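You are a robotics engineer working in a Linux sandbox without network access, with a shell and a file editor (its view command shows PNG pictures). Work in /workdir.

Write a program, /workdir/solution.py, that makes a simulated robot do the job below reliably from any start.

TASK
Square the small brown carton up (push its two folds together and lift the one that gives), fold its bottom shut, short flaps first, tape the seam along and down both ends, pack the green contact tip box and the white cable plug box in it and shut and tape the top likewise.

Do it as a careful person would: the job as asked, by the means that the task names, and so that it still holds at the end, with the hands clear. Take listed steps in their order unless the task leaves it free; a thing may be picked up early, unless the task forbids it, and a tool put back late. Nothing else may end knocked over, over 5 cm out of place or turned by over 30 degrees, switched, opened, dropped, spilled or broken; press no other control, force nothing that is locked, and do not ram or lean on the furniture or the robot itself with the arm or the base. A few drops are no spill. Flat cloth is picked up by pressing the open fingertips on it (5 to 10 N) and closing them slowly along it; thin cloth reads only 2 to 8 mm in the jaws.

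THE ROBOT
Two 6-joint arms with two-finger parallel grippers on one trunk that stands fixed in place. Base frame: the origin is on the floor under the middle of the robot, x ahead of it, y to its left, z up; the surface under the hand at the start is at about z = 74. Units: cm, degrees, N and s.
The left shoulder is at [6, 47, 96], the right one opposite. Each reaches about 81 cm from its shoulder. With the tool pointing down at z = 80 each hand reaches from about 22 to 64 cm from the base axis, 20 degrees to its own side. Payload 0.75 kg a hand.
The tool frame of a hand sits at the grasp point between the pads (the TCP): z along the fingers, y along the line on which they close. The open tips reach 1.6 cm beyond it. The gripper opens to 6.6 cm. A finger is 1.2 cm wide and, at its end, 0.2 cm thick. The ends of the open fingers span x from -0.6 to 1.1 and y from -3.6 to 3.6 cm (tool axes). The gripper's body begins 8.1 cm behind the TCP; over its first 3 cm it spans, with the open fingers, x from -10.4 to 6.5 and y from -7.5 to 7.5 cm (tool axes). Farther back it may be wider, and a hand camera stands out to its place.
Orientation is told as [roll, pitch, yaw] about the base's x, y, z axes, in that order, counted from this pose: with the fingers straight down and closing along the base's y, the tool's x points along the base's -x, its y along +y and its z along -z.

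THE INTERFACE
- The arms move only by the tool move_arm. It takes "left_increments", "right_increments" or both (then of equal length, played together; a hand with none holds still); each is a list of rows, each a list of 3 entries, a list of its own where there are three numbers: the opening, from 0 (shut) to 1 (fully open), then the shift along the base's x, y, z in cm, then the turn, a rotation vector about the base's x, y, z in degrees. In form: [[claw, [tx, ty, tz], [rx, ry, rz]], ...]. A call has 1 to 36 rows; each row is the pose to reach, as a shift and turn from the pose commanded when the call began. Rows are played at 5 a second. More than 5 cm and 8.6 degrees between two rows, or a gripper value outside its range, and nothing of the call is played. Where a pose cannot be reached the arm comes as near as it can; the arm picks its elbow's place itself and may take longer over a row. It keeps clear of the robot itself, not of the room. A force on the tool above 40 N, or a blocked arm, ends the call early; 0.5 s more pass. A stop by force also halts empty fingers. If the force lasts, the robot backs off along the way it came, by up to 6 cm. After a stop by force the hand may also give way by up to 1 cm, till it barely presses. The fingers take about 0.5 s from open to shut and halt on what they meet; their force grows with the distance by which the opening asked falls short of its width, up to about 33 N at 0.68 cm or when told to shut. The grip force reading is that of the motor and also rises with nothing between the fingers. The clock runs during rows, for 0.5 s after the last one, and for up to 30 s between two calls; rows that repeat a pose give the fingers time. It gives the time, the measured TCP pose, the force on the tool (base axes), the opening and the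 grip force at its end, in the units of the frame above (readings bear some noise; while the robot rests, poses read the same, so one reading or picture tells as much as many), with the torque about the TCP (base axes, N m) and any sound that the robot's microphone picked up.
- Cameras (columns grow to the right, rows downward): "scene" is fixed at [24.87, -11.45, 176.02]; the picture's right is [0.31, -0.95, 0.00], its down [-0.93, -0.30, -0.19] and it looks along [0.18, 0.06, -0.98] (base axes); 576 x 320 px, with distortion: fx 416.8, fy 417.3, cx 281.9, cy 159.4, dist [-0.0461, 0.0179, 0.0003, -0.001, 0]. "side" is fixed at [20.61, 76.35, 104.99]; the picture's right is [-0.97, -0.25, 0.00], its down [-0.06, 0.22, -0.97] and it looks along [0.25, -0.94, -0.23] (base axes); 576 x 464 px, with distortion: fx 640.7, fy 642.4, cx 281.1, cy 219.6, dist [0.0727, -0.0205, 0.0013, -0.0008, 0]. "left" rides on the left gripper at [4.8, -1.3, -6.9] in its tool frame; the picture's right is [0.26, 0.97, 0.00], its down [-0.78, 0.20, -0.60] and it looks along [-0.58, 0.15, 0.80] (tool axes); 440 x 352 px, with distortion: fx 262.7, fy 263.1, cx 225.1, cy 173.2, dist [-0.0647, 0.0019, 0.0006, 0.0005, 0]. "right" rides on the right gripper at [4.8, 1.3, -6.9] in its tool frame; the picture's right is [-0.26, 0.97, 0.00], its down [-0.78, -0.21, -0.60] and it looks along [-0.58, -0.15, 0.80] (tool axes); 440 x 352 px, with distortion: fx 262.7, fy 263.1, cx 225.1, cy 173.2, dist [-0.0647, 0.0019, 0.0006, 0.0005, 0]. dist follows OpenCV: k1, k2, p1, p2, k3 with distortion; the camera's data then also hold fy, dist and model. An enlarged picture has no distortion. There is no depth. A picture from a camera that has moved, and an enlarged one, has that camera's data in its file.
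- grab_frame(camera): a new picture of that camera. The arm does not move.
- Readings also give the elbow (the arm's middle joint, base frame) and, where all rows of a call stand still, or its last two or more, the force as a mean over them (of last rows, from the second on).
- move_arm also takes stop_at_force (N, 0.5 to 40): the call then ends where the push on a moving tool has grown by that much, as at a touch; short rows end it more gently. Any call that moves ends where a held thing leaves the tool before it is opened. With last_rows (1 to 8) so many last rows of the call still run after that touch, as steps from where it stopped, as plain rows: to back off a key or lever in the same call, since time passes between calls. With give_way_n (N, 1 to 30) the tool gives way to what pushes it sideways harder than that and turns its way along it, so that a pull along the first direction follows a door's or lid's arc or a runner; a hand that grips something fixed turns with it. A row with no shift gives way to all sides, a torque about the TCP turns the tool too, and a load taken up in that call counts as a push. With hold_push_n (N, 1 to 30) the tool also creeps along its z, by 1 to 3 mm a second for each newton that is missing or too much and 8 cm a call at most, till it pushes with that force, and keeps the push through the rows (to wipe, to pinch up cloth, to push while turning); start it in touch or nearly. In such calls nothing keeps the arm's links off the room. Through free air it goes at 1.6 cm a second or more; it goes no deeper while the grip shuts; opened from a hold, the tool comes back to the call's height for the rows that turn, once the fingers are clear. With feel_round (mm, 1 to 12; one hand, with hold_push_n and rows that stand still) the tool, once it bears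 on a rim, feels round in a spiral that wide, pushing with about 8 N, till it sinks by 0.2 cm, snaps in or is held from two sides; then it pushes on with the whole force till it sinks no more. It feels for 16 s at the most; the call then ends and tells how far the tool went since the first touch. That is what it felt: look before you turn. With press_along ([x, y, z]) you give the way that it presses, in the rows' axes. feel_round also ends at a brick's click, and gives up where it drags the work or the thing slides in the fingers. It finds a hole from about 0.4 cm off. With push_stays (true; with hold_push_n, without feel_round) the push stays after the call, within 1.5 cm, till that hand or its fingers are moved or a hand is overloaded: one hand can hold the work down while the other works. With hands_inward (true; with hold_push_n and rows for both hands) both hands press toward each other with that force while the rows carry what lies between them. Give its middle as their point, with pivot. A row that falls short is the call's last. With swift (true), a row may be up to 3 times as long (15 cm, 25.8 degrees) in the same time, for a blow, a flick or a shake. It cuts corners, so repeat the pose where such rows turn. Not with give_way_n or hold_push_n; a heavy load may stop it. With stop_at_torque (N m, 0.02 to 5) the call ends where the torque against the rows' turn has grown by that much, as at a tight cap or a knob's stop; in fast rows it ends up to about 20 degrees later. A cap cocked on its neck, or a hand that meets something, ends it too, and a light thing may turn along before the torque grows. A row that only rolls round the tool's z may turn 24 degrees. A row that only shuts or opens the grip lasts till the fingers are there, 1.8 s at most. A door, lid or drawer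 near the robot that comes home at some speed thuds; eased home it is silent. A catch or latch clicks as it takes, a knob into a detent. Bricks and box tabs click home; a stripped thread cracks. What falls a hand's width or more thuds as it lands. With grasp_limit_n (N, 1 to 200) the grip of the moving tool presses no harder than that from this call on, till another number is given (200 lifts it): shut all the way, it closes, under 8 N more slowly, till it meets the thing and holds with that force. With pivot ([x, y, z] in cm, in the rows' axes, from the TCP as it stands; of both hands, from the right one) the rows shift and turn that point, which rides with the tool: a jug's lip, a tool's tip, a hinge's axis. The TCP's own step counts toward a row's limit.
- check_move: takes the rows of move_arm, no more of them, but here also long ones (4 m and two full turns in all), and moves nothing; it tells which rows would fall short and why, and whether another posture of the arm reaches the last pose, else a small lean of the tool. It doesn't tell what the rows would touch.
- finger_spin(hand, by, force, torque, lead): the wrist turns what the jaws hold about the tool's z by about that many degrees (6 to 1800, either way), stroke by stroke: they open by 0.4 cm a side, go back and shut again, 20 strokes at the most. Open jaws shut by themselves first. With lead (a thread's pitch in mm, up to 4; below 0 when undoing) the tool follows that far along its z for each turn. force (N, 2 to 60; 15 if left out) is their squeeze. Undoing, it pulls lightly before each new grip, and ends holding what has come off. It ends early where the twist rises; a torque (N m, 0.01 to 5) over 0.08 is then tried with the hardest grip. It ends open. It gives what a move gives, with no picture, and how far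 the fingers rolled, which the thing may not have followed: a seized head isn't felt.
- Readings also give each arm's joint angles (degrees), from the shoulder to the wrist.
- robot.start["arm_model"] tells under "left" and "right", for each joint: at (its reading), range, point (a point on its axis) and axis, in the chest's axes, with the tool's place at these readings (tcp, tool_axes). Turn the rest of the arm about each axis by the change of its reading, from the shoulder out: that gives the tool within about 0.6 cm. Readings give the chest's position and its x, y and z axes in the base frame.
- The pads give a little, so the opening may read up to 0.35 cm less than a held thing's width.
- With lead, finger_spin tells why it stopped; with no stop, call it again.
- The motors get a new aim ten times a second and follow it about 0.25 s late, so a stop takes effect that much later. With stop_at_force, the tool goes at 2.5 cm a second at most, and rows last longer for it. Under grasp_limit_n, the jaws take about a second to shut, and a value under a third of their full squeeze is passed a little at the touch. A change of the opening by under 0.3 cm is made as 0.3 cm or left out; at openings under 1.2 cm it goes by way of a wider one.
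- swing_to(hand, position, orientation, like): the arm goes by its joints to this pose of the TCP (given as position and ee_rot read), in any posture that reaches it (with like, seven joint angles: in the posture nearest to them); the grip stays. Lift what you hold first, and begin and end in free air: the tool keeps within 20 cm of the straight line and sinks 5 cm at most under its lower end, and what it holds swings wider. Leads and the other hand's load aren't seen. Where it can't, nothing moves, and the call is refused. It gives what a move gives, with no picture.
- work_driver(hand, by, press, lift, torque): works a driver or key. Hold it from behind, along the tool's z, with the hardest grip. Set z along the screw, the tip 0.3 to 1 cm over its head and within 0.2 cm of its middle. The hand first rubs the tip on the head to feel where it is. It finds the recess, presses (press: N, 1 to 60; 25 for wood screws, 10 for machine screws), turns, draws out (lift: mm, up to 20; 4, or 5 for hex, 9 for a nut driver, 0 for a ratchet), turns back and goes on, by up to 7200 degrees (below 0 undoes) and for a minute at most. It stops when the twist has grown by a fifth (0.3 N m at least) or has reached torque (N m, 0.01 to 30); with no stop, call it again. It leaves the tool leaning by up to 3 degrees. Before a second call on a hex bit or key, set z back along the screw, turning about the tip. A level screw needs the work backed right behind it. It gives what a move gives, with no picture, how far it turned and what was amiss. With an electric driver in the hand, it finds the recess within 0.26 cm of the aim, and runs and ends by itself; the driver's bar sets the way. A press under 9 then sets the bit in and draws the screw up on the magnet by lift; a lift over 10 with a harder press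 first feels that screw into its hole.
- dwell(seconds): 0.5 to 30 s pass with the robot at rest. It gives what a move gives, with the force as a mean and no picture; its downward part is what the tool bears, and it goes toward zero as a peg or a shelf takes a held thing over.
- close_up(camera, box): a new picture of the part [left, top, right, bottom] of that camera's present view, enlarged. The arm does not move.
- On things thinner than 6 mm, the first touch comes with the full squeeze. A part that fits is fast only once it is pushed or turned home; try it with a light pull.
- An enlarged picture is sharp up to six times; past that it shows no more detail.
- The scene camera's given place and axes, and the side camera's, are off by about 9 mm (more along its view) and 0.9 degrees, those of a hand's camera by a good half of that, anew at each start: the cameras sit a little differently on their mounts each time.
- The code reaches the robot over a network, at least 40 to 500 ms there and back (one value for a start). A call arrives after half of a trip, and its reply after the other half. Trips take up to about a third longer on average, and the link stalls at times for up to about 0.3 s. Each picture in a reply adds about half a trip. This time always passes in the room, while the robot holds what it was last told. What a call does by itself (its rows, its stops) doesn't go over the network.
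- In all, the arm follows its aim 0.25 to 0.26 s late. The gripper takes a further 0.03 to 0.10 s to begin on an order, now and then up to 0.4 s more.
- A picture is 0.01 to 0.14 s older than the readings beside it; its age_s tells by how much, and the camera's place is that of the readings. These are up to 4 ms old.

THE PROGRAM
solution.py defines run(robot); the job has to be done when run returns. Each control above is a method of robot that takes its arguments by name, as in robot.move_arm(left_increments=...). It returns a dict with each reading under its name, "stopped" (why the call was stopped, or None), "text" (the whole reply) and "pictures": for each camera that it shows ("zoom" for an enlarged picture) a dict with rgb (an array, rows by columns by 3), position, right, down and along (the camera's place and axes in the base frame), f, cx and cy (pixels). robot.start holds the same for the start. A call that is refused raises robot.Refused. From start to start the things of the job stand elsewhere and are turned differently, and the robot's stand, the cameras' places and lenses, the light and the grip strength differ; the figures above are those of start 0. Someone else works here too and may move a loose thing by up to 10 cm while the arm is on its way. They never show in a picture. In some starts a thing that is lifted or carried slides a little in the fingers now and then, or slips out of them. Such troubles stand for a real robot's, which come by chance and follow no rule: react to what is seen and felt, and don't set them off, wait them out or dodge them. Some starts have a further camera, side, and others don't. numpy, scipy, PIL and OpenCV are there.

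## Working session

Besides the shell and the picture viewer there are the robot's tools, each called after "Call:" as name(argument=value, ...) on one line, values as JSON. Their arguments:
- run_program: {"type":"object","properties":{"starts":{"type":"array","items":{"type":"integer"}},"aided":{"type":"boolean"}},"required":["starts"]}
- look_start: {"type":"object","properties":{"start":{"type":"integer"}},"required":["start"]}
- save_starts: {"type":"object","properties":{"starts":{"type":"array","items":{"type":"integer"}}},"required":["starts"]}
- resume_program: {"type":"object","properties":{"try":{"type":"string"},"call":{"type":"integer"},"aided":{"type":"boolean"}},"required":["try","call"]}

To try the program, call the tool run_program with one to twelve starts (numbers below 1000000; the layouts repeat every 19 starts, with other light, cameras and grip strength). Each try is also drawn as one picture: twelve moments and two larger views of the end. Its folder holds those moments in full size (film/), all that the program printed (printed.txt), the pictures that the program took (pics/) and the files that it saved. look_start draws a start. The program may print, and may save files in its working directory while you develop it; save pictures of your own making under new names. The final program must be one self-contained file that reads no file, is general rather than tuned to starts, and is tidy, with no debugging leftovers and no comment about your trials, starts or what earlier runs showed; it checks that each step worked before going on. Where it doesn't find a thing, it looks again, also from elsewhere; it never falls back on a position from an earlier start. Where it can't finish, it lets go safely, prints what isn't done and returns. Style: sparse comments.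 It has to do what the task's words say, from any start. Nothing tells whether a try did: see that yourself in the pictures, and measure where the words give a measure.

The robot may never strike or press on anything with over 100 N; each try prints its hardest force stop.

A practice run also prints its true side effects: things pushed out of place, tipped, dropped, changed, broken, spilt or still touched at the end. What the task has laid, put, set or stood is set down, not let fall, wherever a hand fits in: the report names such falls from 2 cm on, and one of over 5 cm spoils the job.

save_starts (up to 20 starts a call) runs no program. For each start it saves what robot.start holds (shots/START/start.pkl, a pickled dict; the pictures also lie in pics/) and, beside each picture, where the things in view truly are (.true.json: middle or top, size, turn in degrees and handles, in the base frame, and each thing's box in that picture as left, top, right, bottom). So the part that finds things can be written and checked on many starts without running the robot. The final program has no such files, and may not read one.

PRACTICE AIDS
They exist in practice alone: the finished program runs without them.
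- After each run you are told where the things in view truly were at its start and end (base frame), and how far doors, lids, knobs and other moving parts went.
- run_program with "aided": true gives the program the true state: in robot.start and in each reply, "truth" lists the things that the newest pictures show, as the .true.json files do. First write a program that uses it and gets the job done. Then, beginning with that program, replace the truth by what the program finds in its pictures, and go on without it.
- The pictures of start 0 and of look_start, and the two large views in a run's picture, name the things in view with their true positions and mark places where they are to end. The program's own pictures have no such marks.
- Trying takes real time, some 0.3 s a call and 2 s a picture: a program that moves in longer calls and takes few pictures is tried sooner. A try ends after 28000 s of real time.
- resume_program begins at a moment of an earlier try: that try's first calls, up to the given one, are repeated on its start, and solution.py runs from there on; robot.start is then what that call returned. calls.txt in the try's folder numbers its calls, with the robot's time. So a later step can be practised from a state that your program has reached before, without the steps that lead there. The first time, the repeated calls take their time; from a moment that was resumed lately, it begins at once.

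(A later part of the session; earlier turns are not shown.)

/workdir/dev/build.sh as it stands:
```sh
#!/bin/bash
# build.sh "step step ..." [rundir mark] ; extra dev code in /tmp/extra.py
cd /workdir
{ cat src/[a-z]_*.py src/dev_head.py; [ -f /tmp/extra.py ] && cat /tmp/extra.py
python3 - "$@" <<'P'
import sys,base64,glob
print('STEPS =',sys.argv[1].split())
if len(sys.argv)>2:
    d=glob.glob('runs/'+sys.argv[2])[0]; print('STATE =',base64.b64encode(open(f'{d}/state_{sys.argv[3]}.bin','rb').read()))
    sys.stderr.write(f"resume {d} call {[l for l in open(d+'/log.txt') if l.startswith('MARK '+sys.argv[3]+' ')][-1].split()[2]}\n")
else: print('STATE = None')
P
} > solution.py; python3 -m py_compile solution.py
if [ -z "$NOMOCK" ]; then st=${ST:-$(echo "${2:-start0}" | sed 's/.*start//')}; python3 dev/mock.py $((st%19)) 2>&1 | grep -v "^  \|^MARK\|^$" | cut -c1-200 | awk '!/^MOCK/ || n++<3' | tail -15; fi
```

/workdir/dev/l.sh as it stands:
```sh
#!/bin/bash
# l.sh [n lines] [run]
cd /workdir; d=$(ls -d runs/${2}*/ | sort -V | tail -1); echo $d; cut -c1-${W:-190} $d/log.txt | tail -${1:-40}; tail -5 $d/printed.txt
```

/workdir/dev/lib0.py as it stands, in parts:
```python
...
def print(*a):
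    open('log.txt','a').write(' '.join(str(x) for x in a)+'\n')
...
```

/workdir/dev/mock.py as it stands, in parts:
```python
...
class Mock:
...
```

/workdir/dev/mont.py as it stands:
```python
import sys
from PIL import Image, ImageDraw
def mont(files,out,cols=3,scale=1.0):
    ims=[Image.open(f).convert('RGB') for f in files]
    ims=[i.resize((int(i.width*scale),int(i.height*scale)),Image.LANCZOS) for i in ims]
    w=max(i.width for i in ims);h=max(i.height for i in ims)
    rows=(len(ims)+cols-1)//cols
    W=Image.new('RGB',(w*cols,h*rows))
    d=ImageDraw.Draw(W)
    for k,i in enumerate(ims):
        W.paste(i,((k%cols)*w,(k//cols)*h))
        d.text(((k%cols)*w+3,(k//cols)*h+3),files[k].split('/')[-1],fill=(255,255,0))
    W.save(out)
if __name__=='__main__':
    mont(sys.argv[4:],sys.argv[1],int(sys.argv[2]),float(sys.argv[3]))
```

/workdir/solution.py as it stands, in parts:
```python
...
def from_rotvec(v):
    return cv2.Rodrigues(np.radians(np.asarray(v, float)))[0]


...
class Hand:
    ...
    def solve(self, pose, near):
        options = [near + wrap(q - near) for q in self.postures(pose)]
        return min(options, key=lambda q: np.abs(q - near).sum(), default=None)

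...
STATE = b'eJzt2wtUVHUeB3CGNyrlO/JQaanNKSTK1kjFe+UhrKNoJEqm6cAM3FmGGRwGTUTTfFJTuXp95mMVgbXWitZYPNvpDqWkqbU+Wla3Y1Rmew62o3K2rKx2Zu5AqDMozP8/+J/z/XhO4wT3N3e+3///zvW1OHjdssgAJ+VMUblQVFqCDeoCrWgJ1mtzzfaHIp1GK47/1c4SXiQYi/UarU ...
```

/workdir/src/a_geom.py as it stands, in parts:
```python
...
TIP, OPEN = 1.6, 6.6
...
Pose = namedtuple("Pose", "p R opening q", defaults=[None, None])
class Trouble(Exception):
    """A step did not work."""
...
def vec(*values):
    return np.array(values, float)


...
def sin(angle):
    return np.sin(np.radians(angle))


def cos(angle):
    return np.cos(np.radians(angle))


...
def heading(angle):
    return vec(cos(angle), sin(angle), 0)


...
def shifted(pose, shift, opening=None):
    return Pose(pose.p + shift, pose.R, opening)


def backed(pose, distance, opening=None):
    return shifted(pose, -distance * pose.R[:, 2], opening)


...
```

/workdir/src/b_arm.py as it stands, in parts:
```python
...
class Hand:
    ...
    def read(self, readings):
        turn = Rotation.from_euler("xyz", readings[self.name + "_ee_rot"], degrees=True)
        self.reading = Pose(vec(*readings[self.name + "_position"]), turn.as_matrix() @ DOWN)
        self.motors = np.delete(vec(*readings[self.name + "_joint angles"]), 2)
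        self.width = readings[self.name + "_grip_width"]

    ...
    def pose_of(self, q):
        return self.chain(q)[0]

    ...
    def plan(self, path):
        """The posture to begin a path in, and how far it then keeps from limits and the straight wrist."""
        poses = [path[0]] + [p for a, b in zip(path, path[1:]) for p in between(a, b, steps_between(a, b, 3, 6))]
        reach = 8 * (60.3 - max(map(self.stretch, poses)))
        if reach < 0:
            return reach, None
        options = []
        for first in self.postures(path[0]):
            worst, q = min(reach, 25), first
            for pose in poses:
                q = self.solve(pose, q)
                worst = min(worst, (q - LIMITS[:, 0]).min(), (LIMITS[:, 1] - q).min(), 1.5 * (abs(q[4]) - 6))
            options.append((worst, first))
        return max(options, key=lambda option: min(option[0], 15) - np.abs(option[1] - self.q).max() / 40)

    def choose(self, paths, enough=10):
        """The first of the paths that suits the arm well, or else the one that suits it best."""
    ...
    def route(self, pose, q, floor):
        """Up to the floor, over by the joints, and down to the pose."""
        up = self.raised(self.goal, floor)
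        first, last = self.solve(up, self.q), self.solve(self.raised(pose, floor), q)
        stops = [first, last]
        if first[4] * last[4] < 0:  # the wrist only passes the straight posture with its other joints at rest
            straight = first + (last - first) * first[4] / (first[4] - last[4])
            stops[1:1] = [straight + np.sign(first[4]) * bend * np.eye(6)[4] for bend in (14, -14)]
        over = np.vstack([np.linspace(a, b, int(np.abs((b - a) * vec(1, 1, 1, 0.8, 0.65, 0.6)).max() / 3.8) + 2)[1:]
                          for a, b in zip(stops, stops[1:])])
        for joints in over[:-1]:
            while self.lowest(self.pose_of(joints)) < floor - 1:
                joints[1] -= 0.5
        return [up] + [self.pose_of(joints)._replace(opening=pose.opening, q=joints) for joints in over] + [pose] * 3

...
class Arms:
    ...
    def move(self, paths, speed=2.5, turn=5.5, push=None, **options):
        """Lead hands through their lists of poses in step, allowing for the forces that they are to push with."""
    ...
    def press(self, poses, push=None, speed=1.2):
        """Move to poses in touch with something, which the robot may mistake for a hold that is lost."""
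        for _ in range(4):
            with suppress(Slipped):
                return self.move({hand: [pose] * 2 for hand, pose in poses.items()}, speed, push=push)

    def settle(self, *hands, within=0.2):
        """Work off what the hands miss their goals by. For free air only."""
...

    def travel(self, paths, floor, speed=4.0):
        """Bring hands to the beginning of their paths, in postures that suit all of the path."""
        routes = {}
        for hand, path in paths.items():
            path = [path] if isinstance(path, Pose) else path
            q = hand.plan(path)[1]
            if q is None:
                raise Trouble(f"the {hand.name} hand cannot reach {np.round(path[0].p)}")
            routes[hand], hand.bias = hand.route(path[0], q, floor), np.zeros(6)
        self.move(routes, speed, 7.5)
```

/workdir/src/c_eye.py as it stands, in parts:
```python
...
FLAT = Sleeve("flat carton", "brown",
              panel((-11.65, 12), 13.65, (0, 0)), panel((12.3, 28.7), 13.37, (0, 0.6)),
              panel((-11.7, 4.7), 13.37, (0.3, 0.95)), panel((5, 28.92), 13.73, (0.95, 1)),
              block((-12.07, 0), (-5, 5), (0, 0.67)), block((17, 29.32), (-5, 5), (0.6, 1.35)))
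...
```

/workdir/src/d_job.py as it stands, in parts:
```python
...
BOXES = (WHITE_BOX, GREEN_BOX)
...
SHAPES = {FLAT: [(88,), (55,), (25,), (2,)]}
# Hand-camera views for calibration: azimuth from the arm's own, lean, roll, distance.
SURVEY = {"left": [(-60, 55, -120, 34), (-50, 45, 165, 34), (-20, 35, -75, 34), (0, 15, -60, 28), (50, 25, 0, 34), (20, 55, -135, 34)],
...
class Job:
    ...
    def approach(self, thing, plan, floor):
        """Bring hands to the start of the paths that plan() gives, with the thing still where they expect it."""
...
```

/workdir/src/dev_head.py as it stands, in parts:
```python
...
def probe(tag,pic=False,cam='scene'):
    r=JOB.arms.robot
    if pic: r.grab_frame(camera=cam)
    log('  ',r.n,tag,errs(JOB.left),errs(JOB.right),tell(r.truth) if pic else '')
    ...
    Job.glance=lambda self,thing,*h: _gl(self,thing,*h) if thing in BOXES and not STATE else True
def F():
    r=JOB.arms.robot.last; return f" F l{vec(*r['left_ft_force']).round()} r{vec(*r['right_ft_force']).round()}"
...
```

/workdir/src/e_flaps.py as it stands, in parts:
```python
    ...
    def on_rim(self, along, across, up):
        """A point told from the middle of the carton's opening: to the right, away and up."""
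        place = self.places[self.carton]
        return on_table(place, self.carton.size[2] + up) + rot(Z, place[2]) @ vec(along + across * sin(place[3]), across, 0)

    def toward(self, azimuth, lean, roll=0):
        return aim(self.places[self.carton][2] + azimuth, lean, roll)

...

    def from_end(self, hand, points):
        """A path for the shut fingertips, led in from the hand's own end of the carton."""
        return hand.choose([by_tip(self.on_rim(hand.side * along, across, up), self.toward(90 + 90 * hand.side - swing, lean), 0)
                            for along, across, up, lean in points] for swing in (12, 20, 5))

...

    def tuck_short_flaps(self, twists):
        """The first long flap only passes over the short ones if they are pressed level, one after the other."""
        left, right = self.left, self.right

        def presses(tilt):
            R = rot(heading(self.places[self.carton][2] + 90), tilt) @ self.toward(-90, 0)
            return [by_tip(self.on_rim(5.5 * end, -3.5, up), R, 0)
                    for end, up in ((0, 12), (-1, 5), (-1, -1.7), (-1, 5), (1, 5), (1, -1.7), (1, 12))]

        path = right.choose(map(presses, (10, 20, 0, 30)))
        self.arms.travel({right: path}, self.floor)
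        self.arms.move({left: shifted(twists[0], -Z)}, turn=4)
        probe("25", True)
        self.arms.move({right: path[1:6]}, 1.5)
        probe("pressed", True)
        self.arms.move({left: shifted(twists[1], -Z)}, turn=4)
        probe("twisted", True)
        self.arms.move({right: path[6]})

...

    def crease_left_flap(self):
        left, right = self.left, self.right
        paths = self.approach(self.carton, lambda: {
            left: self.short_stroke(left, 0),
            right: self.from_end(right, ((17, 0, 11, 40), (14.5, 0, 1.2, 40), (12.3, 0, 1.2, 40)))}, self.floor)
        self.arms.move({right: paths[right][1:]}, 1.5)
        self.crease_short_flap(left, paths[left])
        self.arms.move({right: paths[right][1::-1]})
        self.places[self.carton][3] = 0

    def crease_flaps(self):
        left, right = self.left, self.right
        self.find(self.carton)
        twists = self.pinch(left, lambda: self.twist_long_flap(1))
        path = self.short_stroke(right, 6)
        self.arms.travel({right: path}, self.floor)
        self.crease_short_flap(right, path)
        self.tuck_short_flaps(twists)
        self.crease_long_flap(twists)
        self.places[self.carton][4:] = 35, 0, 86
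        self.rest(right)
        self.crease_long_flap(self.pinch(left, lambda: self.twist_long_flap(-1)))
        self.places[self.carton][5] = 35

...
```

Call:
resume_program(try="057_start0", call=153, aided=true)

```text
start 0: the program ran to its end; ended at 302 s after 36 calls; force stops 0; side effects: none; picture: runs/061_start0/film.png
truly, at the start (base frame, cm): small brown carton middle [46.1, -7.1, 74.2], turned -90.0 degrees; green contact tip box middle [40.8, 17.8, 75.7], turned 77.0 degrees; small brown carton inside top [41.7, -7.1, 82.8], turned -90.0 degrees; white cable plug box middle [56.5, 21.0, 76.2], turned -20.0 degrees; small brown carton left bottom flap middle [37.1, -3.7, 74.9], turned to 0.0 degrees (shut 90.0, open 0.0); small brown carton left wall middle [46.1, -3.6, 74.9], turned to 2.0 degrees (shut 90.0, open 0.0); small brown carton front bottom flap middle [36.8, -7.2, 74.2], turned to 0.0 degrees (shut 90.0, open 0.0); small brown carton back bottom flap middle [36.9, -24.2, 75.2], turned to 0.0 degrees (shut 90.0, open 0.0); small brown carton left top flap middle [55.1, -3.5, 74.9], turned to 0.0 degrees (shut 90.0, open 0.0); folded orange t-shirt middle [51.0, 46.6, 76.9], turned -89.0 degrees; folded orange t-shirt middle [51.6, 45.8, 74.9], turned -91.0 degrees; small brown carton back wall middle [46.3, -24.1, 75.2], turned to 178.0 degrees (shut 90.0, open 0.0); small brown carton front top flap middle [55.5, -7.1, 74.2], turned to 0.0 degrees (shut 90.0, open 0.0)
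truly, at the end (base frame, cm): small brown carton middle [45.4, -12.3, 87.6], turned 108.0 degrees; green contact tip box middle [35.4, 23.9, 75.7], turned 77.0 degrees; small brown carton inside top [37.2, -15.0, 92.1], turned 108.0 degrees; white cable plug box middle [53.0, 21.6, 76.2], turned -14.0 degrees; small brown carton left bottom flap middle [40.8, -26.2, 96.6], turned to 1.3 degrees (shut 90.0, open 0.0); small brown carton right bottom flap middle [34.3, -6.6, 94.7], turned to 57.0 degrees (shut 90.0, open 0.0); small brown carton right wall middle [33.3, -3.1, 87.6], turned to 87.7 degrees (shut 90.0, open 0.0); small brown carton left wall middle [40.8, -26.3, 87.6], turned to 87.7 degrees (shut 90.0, open 0.0); small brown carton back bottom flap middle [28.6, -17.1, 97.0], turned to -1.4 degrees (shut 90.0, open 0.0); small brown carton front bottom flap middle [45.4, -12.3, 97.0], turned to 0.9 degrees (shut 90.0, open 0.0); small brown carton back wall middle [28.7, -17.0, 87.6], turned to 92.3 degrees (shut 90.0, open 0.0); small brown carton right top flap middle [33.4, -3.1, 78.7], turned to -0.0 degrees (shut 90.0, open 0.0); small brown carton left top flap middle [40.8, -26.3, 78.7], turned to 0.0 degrees (shut 90.0, open 0.0); small brown carton back top flap middle [28.7, -17.0, 78.3], turned to -0.1 degrees (shut 90.0, open 0.0); small brown carton front top flap middle [45.4, -12.3, 78.3], turned to 1.0 degrees (shut 90.0, open 0.0); red tape gun middle [46.1, -54.4, 76.9], turned 8.0 degrees
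truly, parts that move: small brown carton left bottom flap turns from 90 (shut) to 0 (open) degrees: 0 at the start, 0 to 4.7 on the way, 1.3 at the end; small brown carton left wall turns from 90 (shut) to 0 (open) degrees: 2 at the start, 2 to 87.7 on the way, 87.7 at the end; small brown carton front bottom flap turns from 90 (shut) to 0 (open) degrees: 0 at the start, 0 to 4.3 on the way, 0.9 at the end; small brown carton back bottom flap turns from 90 (shut) to 0 (open) degrees: 0 at the start, -1.7 to 1.4 on the way, -1.4 at the end; small brown carton left top flap turns from 90 (shut) to 0 (open) degrees: 0 at the start, 0 to 0 on the way, 0 at the end; small brown carton back wall turns from 90 (shut) to 0 (open) degrees: 178 at the start, 92.3 to 178 on the way, 92.3 at the end; small brown carton front top flap turns from 90 (shut) to 0 (open) degrees: 0 at the start, 0 to 1.5 on the way, 1 at the end; small brown carton right bottom flap turns from 90 (shut) to 0 (open) degrees: -0 at the start, -0 to 90.2 on the way, 57 at the end
```

```bash
cd /workdir && W=220 dev/l.sh 40
```

```text
runs/061_start0/
  see 155 carto 1 None near [ 38. -16. -67.   7.   0.   0.  -0.] 
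  see 156 carto 2 [ 38.4 -15.8 -67.1   7.4   0.    0.   -0.8] [-0.1 -0.3 -0.1]
   161 pinched 0.23 l[-0.58 -0.22 -0.49] r[ 0.05 -0.01  0.28] W82.6 c:[46.8, -13.2, 87.7] y113.0 t90
   163 twisted l[-0.58 -0.22 -0.49] r[-0.06 -0.11  0.41] W87.1 c:[46.5, -11.8, 87.7] y115.0 t90 rightB:53
   167 braced l[-0.58 -0.22 -0.49] r[ 0.19  0.02 -0.04] W84.4 c:[46.5, -12.3, 87.6] y115.0 t90 rightB:25
MARK brace 167
  see 170 carto 2 None near [ 38. -16. -67.   4.   0.   0.  -1.] 
  see 171 carto 3 [ 38.2 -15.7 -67.    4.3  -0.1   0.    1.3] [-0.1 -0.6 -2. ]
   176  F l[-6. 11. -1.] r[ 7. -2. -2.] l[ 0.2   0.36 -0.08] r[0.23 0.19 0.62] W84.7 backB:-2 c:[46.6, -12.2, 87.6] y115.0 t90 leftB:3 rightB:40
   178  F l[-5. 10.  6.] r[ 7. -3.  0.] l[ 0.49 -0.25  1.  ] r[0.28 0.03 0.62] W87.3 backB:-2 c:[46.5, -12.2, 87.6] y114.0 t90 leftB:5 rightB:74
   180  F l[-7. 11. 13.] r[ 8. -1. -1.] l[ 0.81 -0.54  3.42] r[0.25 0.12 0.65] W87.6 c:[46.4, -12.3, 87.6] y112.0 t90 leftB:3 rightB:84
   182  F l[ 5. -9. 20.] r[ 7.  0. -1.] l[ 0.81 -1.07  4.9 ] r[0.19 0.28 0.67] W87.7 c:[45.8, -12.3, 87.8] y109.0 t90 frontB:4 rightB:90
   184  F l[ 4. -8. 20.] r[ 6.  1. -1.] l[ 0.83 -1.04  4.95] r[0.18 0.27 0.69] W87.7 c:[45.8, -12.3, 87.8] y109.0 t90 frontB:4 rightB:90
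   186  F l[ 0.  0. -3.] r[ 5.  0. -1.] l[ 0.21 -0.11 -0.18] r[0.18 0.27 0.69] W87.7 c:[45.4, -12.3, 87.6] y108.0 t90 rightB:57
   188  F l[ 4. -6.  1.] r[ 5.  0. -1.] l[ 0.31  0.12 -0.25] r[0.13 0.26 0.71] W87.7 c:[45.4, -12.3, 87.6] y108.0 t90 rightB:57
MARK crease_left_flap 189
```

```bash
cd /workdir && ls runs/061_start0/pics | grep png | tr '\n' ' '; ls runs/061_start0/film
```

```text
188_zoom.png 190_right.png 191_zoom.png 196_scene.png 198_scene.png 202_scene.png 204_left.png 205_right.png 206_zoom.png 211_scene.png 213_scene.png 215_scene.png 217_scene.png 219_scene.png 221_scene.png 223_scene.png 00_257s.png
01_269s.png
02_273s.png
03_278s.png
04_291s.png
05_292s.png
06_294s.png
07_295s.png
08_296s.png
09_298s.png
10_300s.png
11_302s.png
```

```bash
cd /workdir && python3 dev/mont.py m1.png 2 0.9 runs/061_start0/film/0[2678]*.png runs/061_start0/pics/21[57]_scene.png
```

```text
(no output)
```

View /workdir/m1.png

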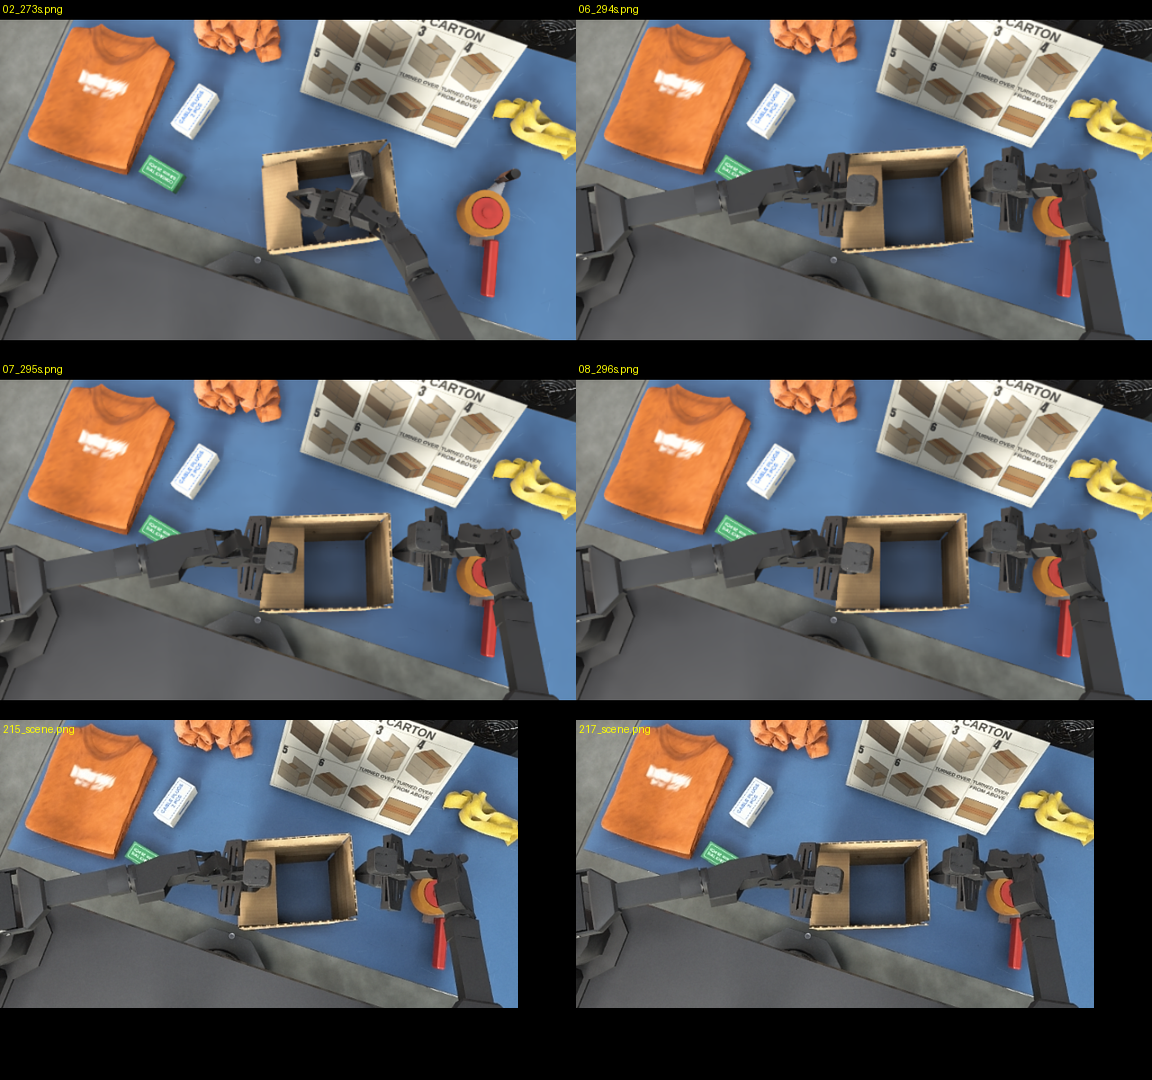

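```bash
cd /workdir && python3 - <<'P'
p='src/e_flaps.py'; s=open(p).read()
old=s[s.index("    def from_end"):s.index("    def tuck_short_flaps")]
new='''    def at_short_flap(self, hand, angle, radius, across, swing, off=0.0):
        """Shut fingertips on the short flap at the hand's own end; leaning so, the gripper passes the long flaps' ends."""
        R = self.toward(90 + 90 * hand.side - swing, np.interp(angle, (90, 112, 140), (50, 48, 37)))
        along, up = 12.15 - radius * sin(angle) + (0.2 + off) * cos(angle), radius * cos(angle) + (0.2 + off) * sin(angle)
        corner = vec(np.interp(angle, (30, 50), (-0.6, 1.1)), 0, TIP)
        return Pose(self.on_rim(hand.side * along, across, up) - R @ corner, R, 0)

    def short_stroke(self, hand, first, last):
        def path(swing):
            stroke = [self.at_short_flap(hand, angle, radius, np.interp(angle, (40, 90), (first, last)), swing)
                      for angle, radius in SHORT_STROKE]
            before = self.at_short_flap(hand, 0, 5.5, first, swing, 2.5)
            return [shifted(before, 6 * Z), before, *stroke, backed(stroke[-1], 9), shifted(before, 6 * Z)]

        return hand.choose(map(path, (12, 20, 5)))

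    def crease_short_flap(self, hand, path):
        """Bend it as far in as it goes; it springs back to a little above level."""
        self.arms.move({hand: path[1]})
        self.arms.settle(hand, within=0.4)
        inward = -hand.side * heading(self.places[self.carton][2])
        for (angle, _), pose in zip(SHORT_STROKE, path[2:]):
            self.arms.press({hand: pose}, {hand: (8 * (cos(angle) * inward - sin(angle) * Z), TIP * Z)})
            probe(F(), True)
        self.arms.move({hand: path[-2:]})
        probe(F(), True)

'''
s=s.replace(old,new)
old=s[s.index("    def crease_left_flap"):s.index("    def crease_flaps")]
new='''    def crease_left_flap(self):
        left, right = self.left, self.right
        paths = self.approach(self.carton, lambda: {
            left: self.short_stroke(left, -2.5, -2.5),
            right: right.choose([self.at_short_flap(right, 0, up, -2.5, swing, off) for up, off in ((11, 4), (1, 2.5), (1, 0))]
                                for swing in (12, 20, 30))}, self.floor)
        self.arms.move({right: paths[right][1:]}, 1.5)
        self.crease_short_flap(left, paths[left])
        self.arms.move({right: paths[right][1::-1]})
        self.places[self.carton][3] = 0

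'''
s=s.replace(old,new).replace("self.short_stroke(right, 6)","self.short_stroke(right, 6, 3.5)")
open(p,'w').write(s)
p='src/d_job.py'; s=open(p).read()
s=s.replace("# Hand-camera views for","# Angle of a short flap, and how far from its crease it is pushed.\nSHORT_STROKE = ((20, 5.5), (50, 5.3), (75, 4.8), (100, 4.5), (122, 4.4), (140, 4.6))\n# Hand-camera views for")
open(p,'w').write(s)
P
dev/build.sh "crease_left_flap crease_flaps" 061_start0 brace
```

```text
FAILED cannot find the carton
== 0 rows 281resume runs/061_start0 call 167
```

Call:
resume_program(try="061_start0", call=167, aided=true)

```text
start 0: the program ran to its end; ended at 282 s after 1 calls; force stops 0; side effects: none; picture: runs/062_start0/film.png
truly, at the start (base frame, cm): small brown carton middle [46.1, -7.1, 74.2], turned -90.0 degrees; green contact tip box middle [40.8, 17.8, 75.7], turned 77.0 degrees; small brown carton inside top [41.7, -7.1, 82.8], turned -90.0 degrees; white cable plug box middle [56.5, 21.0, 76.2], turned -20.0 degrees; small brown carton left bottom flap middle [37.1, -3.7, 74.9], turned to 0.0 degrees (shut 90.0, open 0.0); small brown carton left wall middle [46.1, -3.6, 74.9], turned to 2.0 degrees (shut 90.0, open 0.0); small brown carton front bottom flap middle [36.8, -7.2, 74.2], turned to 0.0 degrees (shut 90.0, open 0.0); small brown carton back bottom flap middle [36.9, -24.2, 75.2], turned to 0.0 degrees (shut 90.0, open 0.0); small brown carton left top flap middle [55.1, -3.5, 74.9], turned to 0.0 degrees (shut 90.0, open 0.0); folded orange t-shirt middle [51.0, 46.6, 76.9], turned -89.0 degrees; folded orange t-shirt middle [51.6, 45.8, 74.9], turned -91.0 degrees; small brown carton back wall middle [46.3, -24.1, 75.2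], turned to 178.0 degrees (shut 90.0, open 0.0); small brown carton front top flap middle [55.5, -7.1, 74.2], turned to 0.0 degrees (shut 90.0, open 0.0)
truly, at the end (base frame, cm): small brown carton middle [46.5, -12.3, 87.6], turned 115.0 degrees; green contact tip box middle [35.4, 23.9, 75.7], turned 77.0 degrees; small brown carton inside top [38.6, -15.9, 92.1], turned 115.0 degrees; white cable plug box middle [53.0, 21.6, 76.2], turned -14.0 degrees; small brown carton front bottom flap middle [46.5, -12.3, 97.0], turned to 0.1 degrees (shut 90.0, open 0.0); small brown carton left bottom flap middle [43.4, -26.2, 96.6], turned to 0.0 degrees (shut 90.0, open 0.0); small brown carton right bottom flap middle [33.8, -5.8, 96.2], turned to 25.1 degrees (shut 90.0, open 0.0); small brown carton back bottom flap middle [30.0, -18.0, 97.0], turned to -0.6 degrees (shut 90.0, open 0.0); small brown carton left wall middle [43.4, -26.2, 87.6], turned to 84.4 degrees (shut 90.0, open 0.0); folded orange t-shirt middle [51.0, 46.6, 76.9], turned -89.0 degrees; folded orange t-shirt middle [51.6, 45.8, 74.9], turned -91.0 degrees; small brown carton right wall middle [33.2, -4.1, 87.6], turned to 84.4 degrees (shut 90.0, open 0.0); small brown carton back wall middle [30.1, -18.0, 87.6], turned to 95.6 degrees (shut 90.0, open 0.0); small brown carton front top flap middle [46.4, -12.3, 78.3], turned to 1.0 degrees (shut 90.0, open 0.0); carton leaflet middle [75.2, -23.2, 87.3], turned -93.0 degrees; small brown carton left top flap middle [43.4, -26.2, 78.7], turned to 0.0 degrees (shut 90.0, open 0.0)
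truly, parts that move: small brown carton left bottom flap turns from 90 (shut) to 0 (open) degrees: 0 at the start, 0 to 0 on the way, 0 at the end; small brown carton left wall turns from 90 (shut) to 0 (open) degrees: 2 at the start, 2 to 87.1 on the way, 84.4 at the end; small brown carton front bottom flap turns from 90 (shut) to 0 (open) degrees: 0 at the start, 0 to 0.1 on the way, 0.1 at the end; small brown carton back bottom flap turns from 90 (shut) to 0 (open) degrees: 0 at the start, -0.6 to 1.4 on the way, -0.6 at the end; small brown carton left top flap turns from 90 (shut) to 0 (open) degrees: 0 at the start, 0 to 0 on the way, 0 at the end; small brown carton back wall turns from 90 (shut) to 0 (open) degrees: 178 at the start, 92.9 to 178 on the way, 95.6 at the end; small brown carton front top flap turns from 90 (shut) to 0 (open) degrees: 0 at the start, 0 to 1.4 on the way, 1 at the end; small brown carton right bottom flap turns from 90 (shut) to 0 (open) degrees: -0 at the start, -0 to 52.9 on the way, 25.1 at the end
```

```bash
cd /workdir && W=220 dev/l.sh 50
```

```text
runs/062_start0/
  >> 168 right hand out of reach, approached as far as the arm can: row 14 (row 14: the arm can't take that pose from this posture; short by 0.5 cm and 1.0 degrees)
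FAILED the arm was stopped: out of reach
```

```bash
cd /workdir && cat > /tmp/t.py <<'P'
import sys,os
sys.argv=['x']
src=open('/workdir/dev/mock.py').read().split("if __name__")[0]
exec(src)
G={'MOCK':True,'__name__':'solution'}; exec(open('/workdir/solution.py').read(),G); m=Mock(0)
j=G['restore'](m,G['base64'].b64decode(G['STATE']))
for h in (j.left,j.right): m.p[h.name]=h.command; m.q[h.name]=h.motors; print(h.name,h.motors)
o=m.move_arm; cnt=[0]
def mv(**k):
    cnt[0]+=1
    if cnt[0]==int(os.environ.get('C',1)):
        n=os.environ.get('H','right'); q=m.q[n]; p0=m.p[n]
        for i,(c,t,r) in enumerate(k[n+'_increments']):
            q=m.h[n].solve(Pose(p0.p+t,from_rotvec(r)@p0.R),q); print(i+1,q.round(1))
    return o(**k)
m.move_arm=mv
G['run'](m)
P
python3 /tmp/t.py; cat runs/062_start0/calls.txt | tail -3 | cut -c1-300
```

```text
left [-28.4 -37.1 116.2   1.8  93.7 -27.4]
right [ 50.7  -0.1 100.6   8.   44.5  31.6]
1 [50.8 -3.1 95.9  6.4 49.1 33.1]
2 [49.2 -0.9 95.8  1.8 45.  34.3]
3 [47.5 -0.5 95.7 -2.7 41.6 35.5]
4 [45.8 -0.2 95.7 -7.3 38.3 36.7]
5 [ 44.1   0.1  95.6 -11.8  35.   38. ]
6 [ 42.4   0.4  95.5 -16.3  31.7  39.2]
7 [ 40.7   0.7  95.5 -20.9  28.4  40.4]
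8 [ 39.1   1.   95.4 -25.4  25.   41.6]
9 [ 37.4   1.3  95.3 -29.9  21.7  42.9]
10 [ 35.7   1.6  95.2 -34.5  18.4  44.1]
11 [ 34.    2.   95.2 -39.   15.1  45.3]
12 [ 32.3   2.3  95.1 -43.5  11.8  46.5]
13 [ 32.3   2.3  95.1 -43.5   6.2  46.5]
14 [ 32.3   2.3  95.1 -43.5   0.6  46.5]
15 [ 32.3   2.3  95.1 -43.5  -5.   46.5]
16 [ 32.3   2.3  95.1 -43.4 -10.6  46.5]
17 [ 32.3   2.3  95.1 -43.4 -16.2  46.5]
18 [ 30.6   2.6  95.  -48.1 -20.3  47.8]
19 [ 28.8   2.9  95.  -52.9 -24.3  49.1]
20 [ 27.1   3.3  94.9 -57.6 -28.4  50.4]
21 [ 25.3   3.6  94.8 -62.3 -32.4  51.7]
22 [ 23.5   3.9  94.8 -67.  -36.4  52.9]
23 [ 21.8   4.3  94.7 -71.7 -40.5  54.2]
24 [ 20.    4.6  94.6 -76.4 -44.5  55.5]
25 [ 18.3   5.   94.6 -81.1 -48.6  56.8]
26 [ 16.5   5.3  94.5 -85.8 -52.6  58.1]
27 [ 14.8   5.6  94.4 -90.5 -56.7  59.3]
28 [ 13.    6.   94.4 -95.2 -60.7  60.6]
29 [  11.2    6.3   94.3 -100.   -64.8   61.9]
30 [   9.5    6.7   94.2 -104.7  -68.8   63.2]
31 [   7.7    7.    94.2 -109.4  -72.9   64.4]
32 [   6.     7.4   94.1 -114.1  -76.9   65.7]
33 [   4.2    7.7   94.  -118.9  -81.    67. ]
34 [   2.5    8.1   94.  -123.6  -85.    68.3]
35 [   0.7    8.4   93.9 -128.3  -89.1   69.6]
36 [  -1.1    8.8   93.9 -133.1  -93.2   70.8]
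166 277.8 s move_arm
167 277.9 s grab_frame
168 281.6 s move_arm
```

```bash
cd /workdir && python3 - <<'P'
p='src/b_arm.py'; s=open(p).read()
old=s[s.index("        stops = [first, last]"):s.index("        for joints in over[:-1]:")]
s=s.replace(old,"        over = np.linspace(first, last, int(np.abs((last - first) * vec(1, 1, 1, 0.8, 0.8, 0.6)).max() / 3.5) + 2)[1:]\n")
s=s.replace("key=lambda option: min(option[0], 15) - np.abs(option[1] - self.q).max() / 40)","key=lambda option: min(option[0], 12) + 4 * (option[1][4] * self.q[4] > 0))")
old=s[s.index("    def travel("):]
new='''    def flip_wrist(self, hand, q, floor):
        """Plain moves do not get through the straight wrist, so swing through it, high up at the robot's side."""
        straight = vec(0, -30, 100, (hand.q[3] + q[3]) / 2, 14 * np.sign(hand.q[4]), (hand.q[5] + q[5]) / 2)
        self.move({hand: hand.route(hand.pose_of(straight), straight, floor)}, 4, 7.5)
        self.swing(hand, straight * vec(1, 1, 1, 1, -1, 1))

    def travel(self, paths, floor):
        """Bring hands to the beginning of their paths, in postures that suit all of the path."""
        routes = {}
        for hand, path in paths.items():
            path = [path] if isinstance(path, Pose) else path
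            q = hand.plan(path)[1]
            if q is None:
                raise Trouble(f"the {hand.name} hand cannot reach {np.round(path[0].p)}")
            if q[4] * hand.q[4] < 0:
                self.flip_wrist(hand, q, floor)
            routes[hand], hand.bias = hand.route(path[0], q, floor), np.zeros(6)
        self.move(routes, 4, 7.5)


'''
s=s.replace(old,new)
open(p,'w').write(s)
p='src/dev_head.py'; s=open(p).read()
s=s.replace("def F():","    _se=Job.search\n    Job.search=lambda self,thing: self.places[thing] if thing in self.places and (STATE or thing is not FLAT and thing not in BOXES) else _se(self,thing)\ndef F():")
s=s.replace("if d>4:","if d>8:")
open(p,'w').write(s)
P
dev/build.sh "crease_left_flap crease_flaps" 061_start0 brace
```

```text
== 0 rows 547resume runs/061_start0 call 167
```

Call:
resume_program(try="061_start0", call=167, aided=true)

```text
start 0: the program ran to its end; ended at 413 s after 84 calls; force stops 0; side effects: none; picture: runs/063_start0/film.png
truly, at the start (base frame, cm): small brown carton middle [46.1, -7.1, 74.2], turned -90.0 degrees; green contact tip box middle [40.8, 17.8, 75.7], turned 77.0 degrees; small brown carton inside top [41.7, -7.1, 82.8], turned -90.0 degrees; white cable plug box middle [56.5, 21.0, 76.2], turned -20.0 degrees; small brown carton left bottom flap middle [37.1, -3.7, 74.9], turned to 0.0 degrees (shut 90.0, open 0.0); small brown carton left wall middle [46.1, -3.6, 74.9], turned to 2.0 degrees (shut 90.0, open 0.0); small brown carton front bottom flap middle [36.8, -7.2, 74.2], turned to 0.0 degrees (shut 90.0, open 0.0); small brown carton back bottom flap middle [36.9, -24.2, 75.2], turned to 0.0 degrees (shut 90.0, open 0.0); small brown carton left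 top flap middle [55.1, -3.5, 74.9], turned to 0.0 degrees (shut 90.0, open 0.0); folded orange t-shirt middle [51.0, 46.6, 76.9], turned -89.0 degrees; folded orange t-shirt middle [51.6, 45.8, 74.9], turned -91.0 degrees; small brown carton back wall middle [46.3, -24.1, 75.2], turned to 178.0 degrees (shut 90.0, open 0.0); small brown carton front top flap middle [55.5, -7.1, 74.2], turned to 0.0 degrees (shut 90.0, open 0.0)
truly, at the end (base frame, cm): small brown carton middle [45.1, -6.7, 87.6], turned 123.0 degrees; green contact tip box middle [35.4, 23.9, 75.7], turned 77.0 degrees; small brown carton inside top [37.9, -11.4, 92.1], turned 123.0 degrees; white cable plug box middle [53.0, 21.6, 76.2], turned -14.0 degrees; small brown carton right bottom flap middle [33.4, -4.8, 92.5], turned to 87.5 degrees (shut 90.0, open 0.0); small brown carton right wall middle [31.1, -1.1, 87.6], turned to 88.8 degrees (shut 90.0, open 0.0); small brown carton back bottom flap middle [32.6, -14.5, 96.2], turned to 36.0 degrees (shut 90.0, open 0.0); small brown carton front bottom flap middle [43.5, -7.8, 96.6], turned to 27.2 degrees (shut 90.0, open 0.0); small brown carton back wall middle [30.4, -15.9, 87.6], turned to 91.2 degrees (shut 90.0, open 0.0); small brown carton right top flap middle [31.1, -1.1, 78.7], turned to -0.0 degrees (shut 90.0, open 0.0); small brown carton left bottom flap middle [42.2, -17.9, 92.6], turned to 86.8 degrees (shut 90.0, open 0.0); small brown carton back top flap middle [30.5, -15.9, 78.3], turned to 1.3 degrees (shut 90.0, open 0.0); small brown carton front top flap middle [45.2, -6.7, 78.3], turned to -0.2 degrees (shut 90.0, open 0.0); small brown carton left wall middle [44.5, -21.5, 87.6], turned to 88.8 degrees (shut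 90.0, open 0.0); small brown carton left top flap middle [44.5, -21.5, 78.7], turned to 0.0 degrees (shut 90.0, open 0.0); red tape gun middle [46.1, -54.4, 76.9], turned 8.0 degrees
truly, parts that move: small brown carton left bottom flap turns from 90 (shut) to 0 (open) degrees: 0 at the start, 0 to 129.2 on the way, 86.8 at the end; small brown carton left wall turns from 90 (shut) to 0 (open) degrees: 2 at the start, 2 to 92.1 on the way, 88.8 at the end; small brown carton front bottom flap turns from 90 (shut) to 0 (open) degrees: 0 at the start, -0.2 to 70.8 on the way, 27.2 at the end; small brown carton back bottom flap turns from 90 (shut) to 0 (open) degrees: 0 at the start, -2.2 to 71.3 on the way, 36 at the end; small brown carton left top flap turns from 90 (shut) to 0 (open) degrees: 0 at the start, 0 to 0 on the way, 0 at the end; small brown carton back wall turns from 90 (shut) to 0 (open) degrees: 178 at the start, 87.9 to 178 on the way, 91.2 at the end; small brown carton front top flap turns from 90 (shut) to 0 (open) degrees: 0 at the start, -3.3 to 3.5 on the way, -0.2 at the end; small brown carton right bottom flap turns from 90 (shut) to 0 (open) degrees: 25.1 at the start, 25.1 to 128.5 on the way, 87.5 at the end
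```

```bash
cd /workdir && W=220 dev/l.sh 50
```

```text
runs/063_start0/
  see 170 carto 2 None near [ 38. -16. -67.   4.   0.   0.  -1.] 
  see 171 carto 3 [ 37.7 -15.9 -65.7   5.5  -4.2   0.    1.1] [-0.6 -0.7 -0.7]
   176  F l[-2.  5. -2.] r[ 6.  1. -2.] l[ 0.13 -0.21 -0.48] r[0.11 0.28 0.69] W84.4 c:[46.5, -12.3, 87.6] y115.0 t90 rightB:25
   178  F l[-7. 15.  3.] r[ 6. -7. -1.] l[ 0.15  0.14 -2.04] r[ 0.36 -0.2   0.62] W86.2 backB:-2 c:[46.8, -12.5, 87.6] y116.0 t90 leftB:6 rightB:58
   180  F l[-3.  5.  5.] r[ 4. -1. -2.] l[ 0.04  0.01 -2.22] r[0.22 0.13 0.71] W87.7 c:[46.4, -12.0, 88.0] y116.0 t90 leftB:2 rightB:97
   182  F l[ 3. -3.  7.] r[ 4.  1. -2.] l[-0.16  0.33 -2.9 ] r[0.17 0.27 0.73] W87.4 c:[45.4, -9.7, 88.2] y117.0 t90 rightB:120
   184  F l[-2.  4.  7.] r[ 3.  1. -3.] l[-0.19  0.2  -1.8 ] r[0.14 0.27 0.74] W87.4 c:[45.5, -8.4, 88.1] y121.0 t90 rightB:124
   186  F l[-3.  4.  8.] r[ 4.  0. -2.] l[-0.13  0.18 -1.05] r[0.14 0.27 0.81] W87.4 backB:-2 c:[45.6, -6.3, 88.0] y127.0 t90 rightB:128
   188  F l[ 3. -7.  1.] r[ 3.  0. -2.] l[ 0.41  0.11 -0.02] r[0.14 0.27 0.81] W87.7 c:[44.9, -4.9, 87.6] y126.0 t90 rightB:71
MARK crease_left_flap 189
  see 193 carto 2 [ 37.5 -10.4 -54.1   2.7  -2.3   0.    2.5] [-0.3 -0.4 -0.1]
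  see 197 carto 1 None near [ 38. -10. -54.   3.  -2.   0.   3.] 
  see 198 carto 2 [ 37.6 -10.4 -54.2   2.5  -2.1   0.    2.6] [-0.1 -0.7 -0.2]
   203 pinched 0.23 l[-0.04  0.03  0.21] r[-0.13  0.23  0.87] W87.2 c:[44.6, -5.0, 87.6] y127.0 t90 rightB:71
   207  F l[1. 1. 1.] r[14. -1.  2.] l[-0.07  0.08  0.2 ] r[ 0.17  0.38 -0.16] W87.2 c:[44.5, -5.0, 87.6] y127.0 t90 leftB:17 rightB:71
   209  F l[-2.  2.  0.] r[15. -3.  1.] l[-0.18  0.06  0.22] r[ 0.65 -0.63 -1.26] W87.2 c:[44.4, -5.1, 87.6] y126.0 t90 leftB:47 rightB:71
   211  F l[-2.  1. -0.] r[12.  1.  5.] l[-0.43 -0.12  0.22] r[ 0.52 -0.2  -0.79] W88.9 backT:2 c:[43.8, -5.5, 87.6] y123.0 t90 frontT:-2 leftB:76 rightB:71
   213  F l[-0. -1. -0.] r[7. 4. 4.] l[-0.43 -0.12  0.22] r[-0.03 -0.04 -0.93] W88.8 c:[43.8, -5.5, 87.6] y124.0 t90 leftB:107 rightB:71
   215  F l[ 3. -4.  0.] r[-3.  1. 13.] l[-0.43 -0.11  0.19] r[ 0.19 -0.03 -0.34] W88.7 c:[43.9, -5.4, 87.6] y124.0 t90 leftB:122 rightB:71
   217  F l[ 4. -6. -0.] r[-6.  4. 11.] l[-0.35 -0.06  0.19] r[0.28 0.43 0.4 ] W90.2 c:[44.0, -5.3, 87.6] y125.0 t90 frontT:4 leftB:129 rightB:71
   219  F l[ 0. -1. -0.] r[-10.  -2.  -2.] l[-0.35 -0.06  0.19] r[0.34 0.06 0.89] W90.9 c:[44.1, -5.3, 87.6] y125.0 t90 leftB:70 rightB:71
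   224 25 l[0.25 0.24 1.7 ] r[ 0.02 -0.02  0.07] W90.0 backT:4 c:[43.9, -5.4, 87.6] y130.0 t90 frontB:7 frontT:-3 leftB:70 rightB:71
   226 pressed l[-0.02 -0.01  1.41] r[ 0.02 -0.04 -0.01] W92.1 c:[44.2, -5.2, 87.6] y129.0 t90 frontB:16 leftB:102 rightB:88
   228 twisted l[-0.06 -0.42  1.31] r[ 0.   -0.11 -0.09] W91.9 c:[44.5, -5.3, 87.6] y129.0 t90 frontB:37 leftB:102 rightB:88
   231 twisted l[ 0.01 -0.22  1.  ] r[ 0.26 -0.15 -0.52] W92.1 c:[44.6, -5.5, 88.1] y126.0 t91 frontB:71 leftB:88 rightB:89
   235 let go l[0.09 0.02 0.03] r[ 0.23 -0.22 -0.35] W92.1 c:[44.6, -4.9, 87.6] y127.0 t90 frontB:35 leftB:83 rightB:89
  see 240 carto 1 None near [ 38. -10. -54.   2.  35.   0.  86.] 
  see 241 carto 2 [ 37.8 -10.6 -53.7  -1.7  38.8   0.   86. ] [-0.  -0.2 -0.7]
   245 pinched 0.26 l[-0.14 -0.13  0.03] r[-0.27  0.12 -0.19] W92.1 c:[44.4, -4.9, 87.7] y127.0 t90 frontB:35 leftB:83 rightB:88
   247 twisted l[-0.05 -0.15  0.8 ] r[-0.31  0.14 -0.21] W88.3 backB:71 c:[45.4, -6.7, 87.8] y124.0 t90 frontB:27 leftB:88 rightB:89
   251 let go l[ 0.02 -0.22  0.07] r[-0.34  0.16 -0.21] W88.8 backB:36 c:[45.1, -6.7, 87.6] y123.0 t90 frontB:27 leftB:87 rightB:88
MARK crease_flaps 251
```

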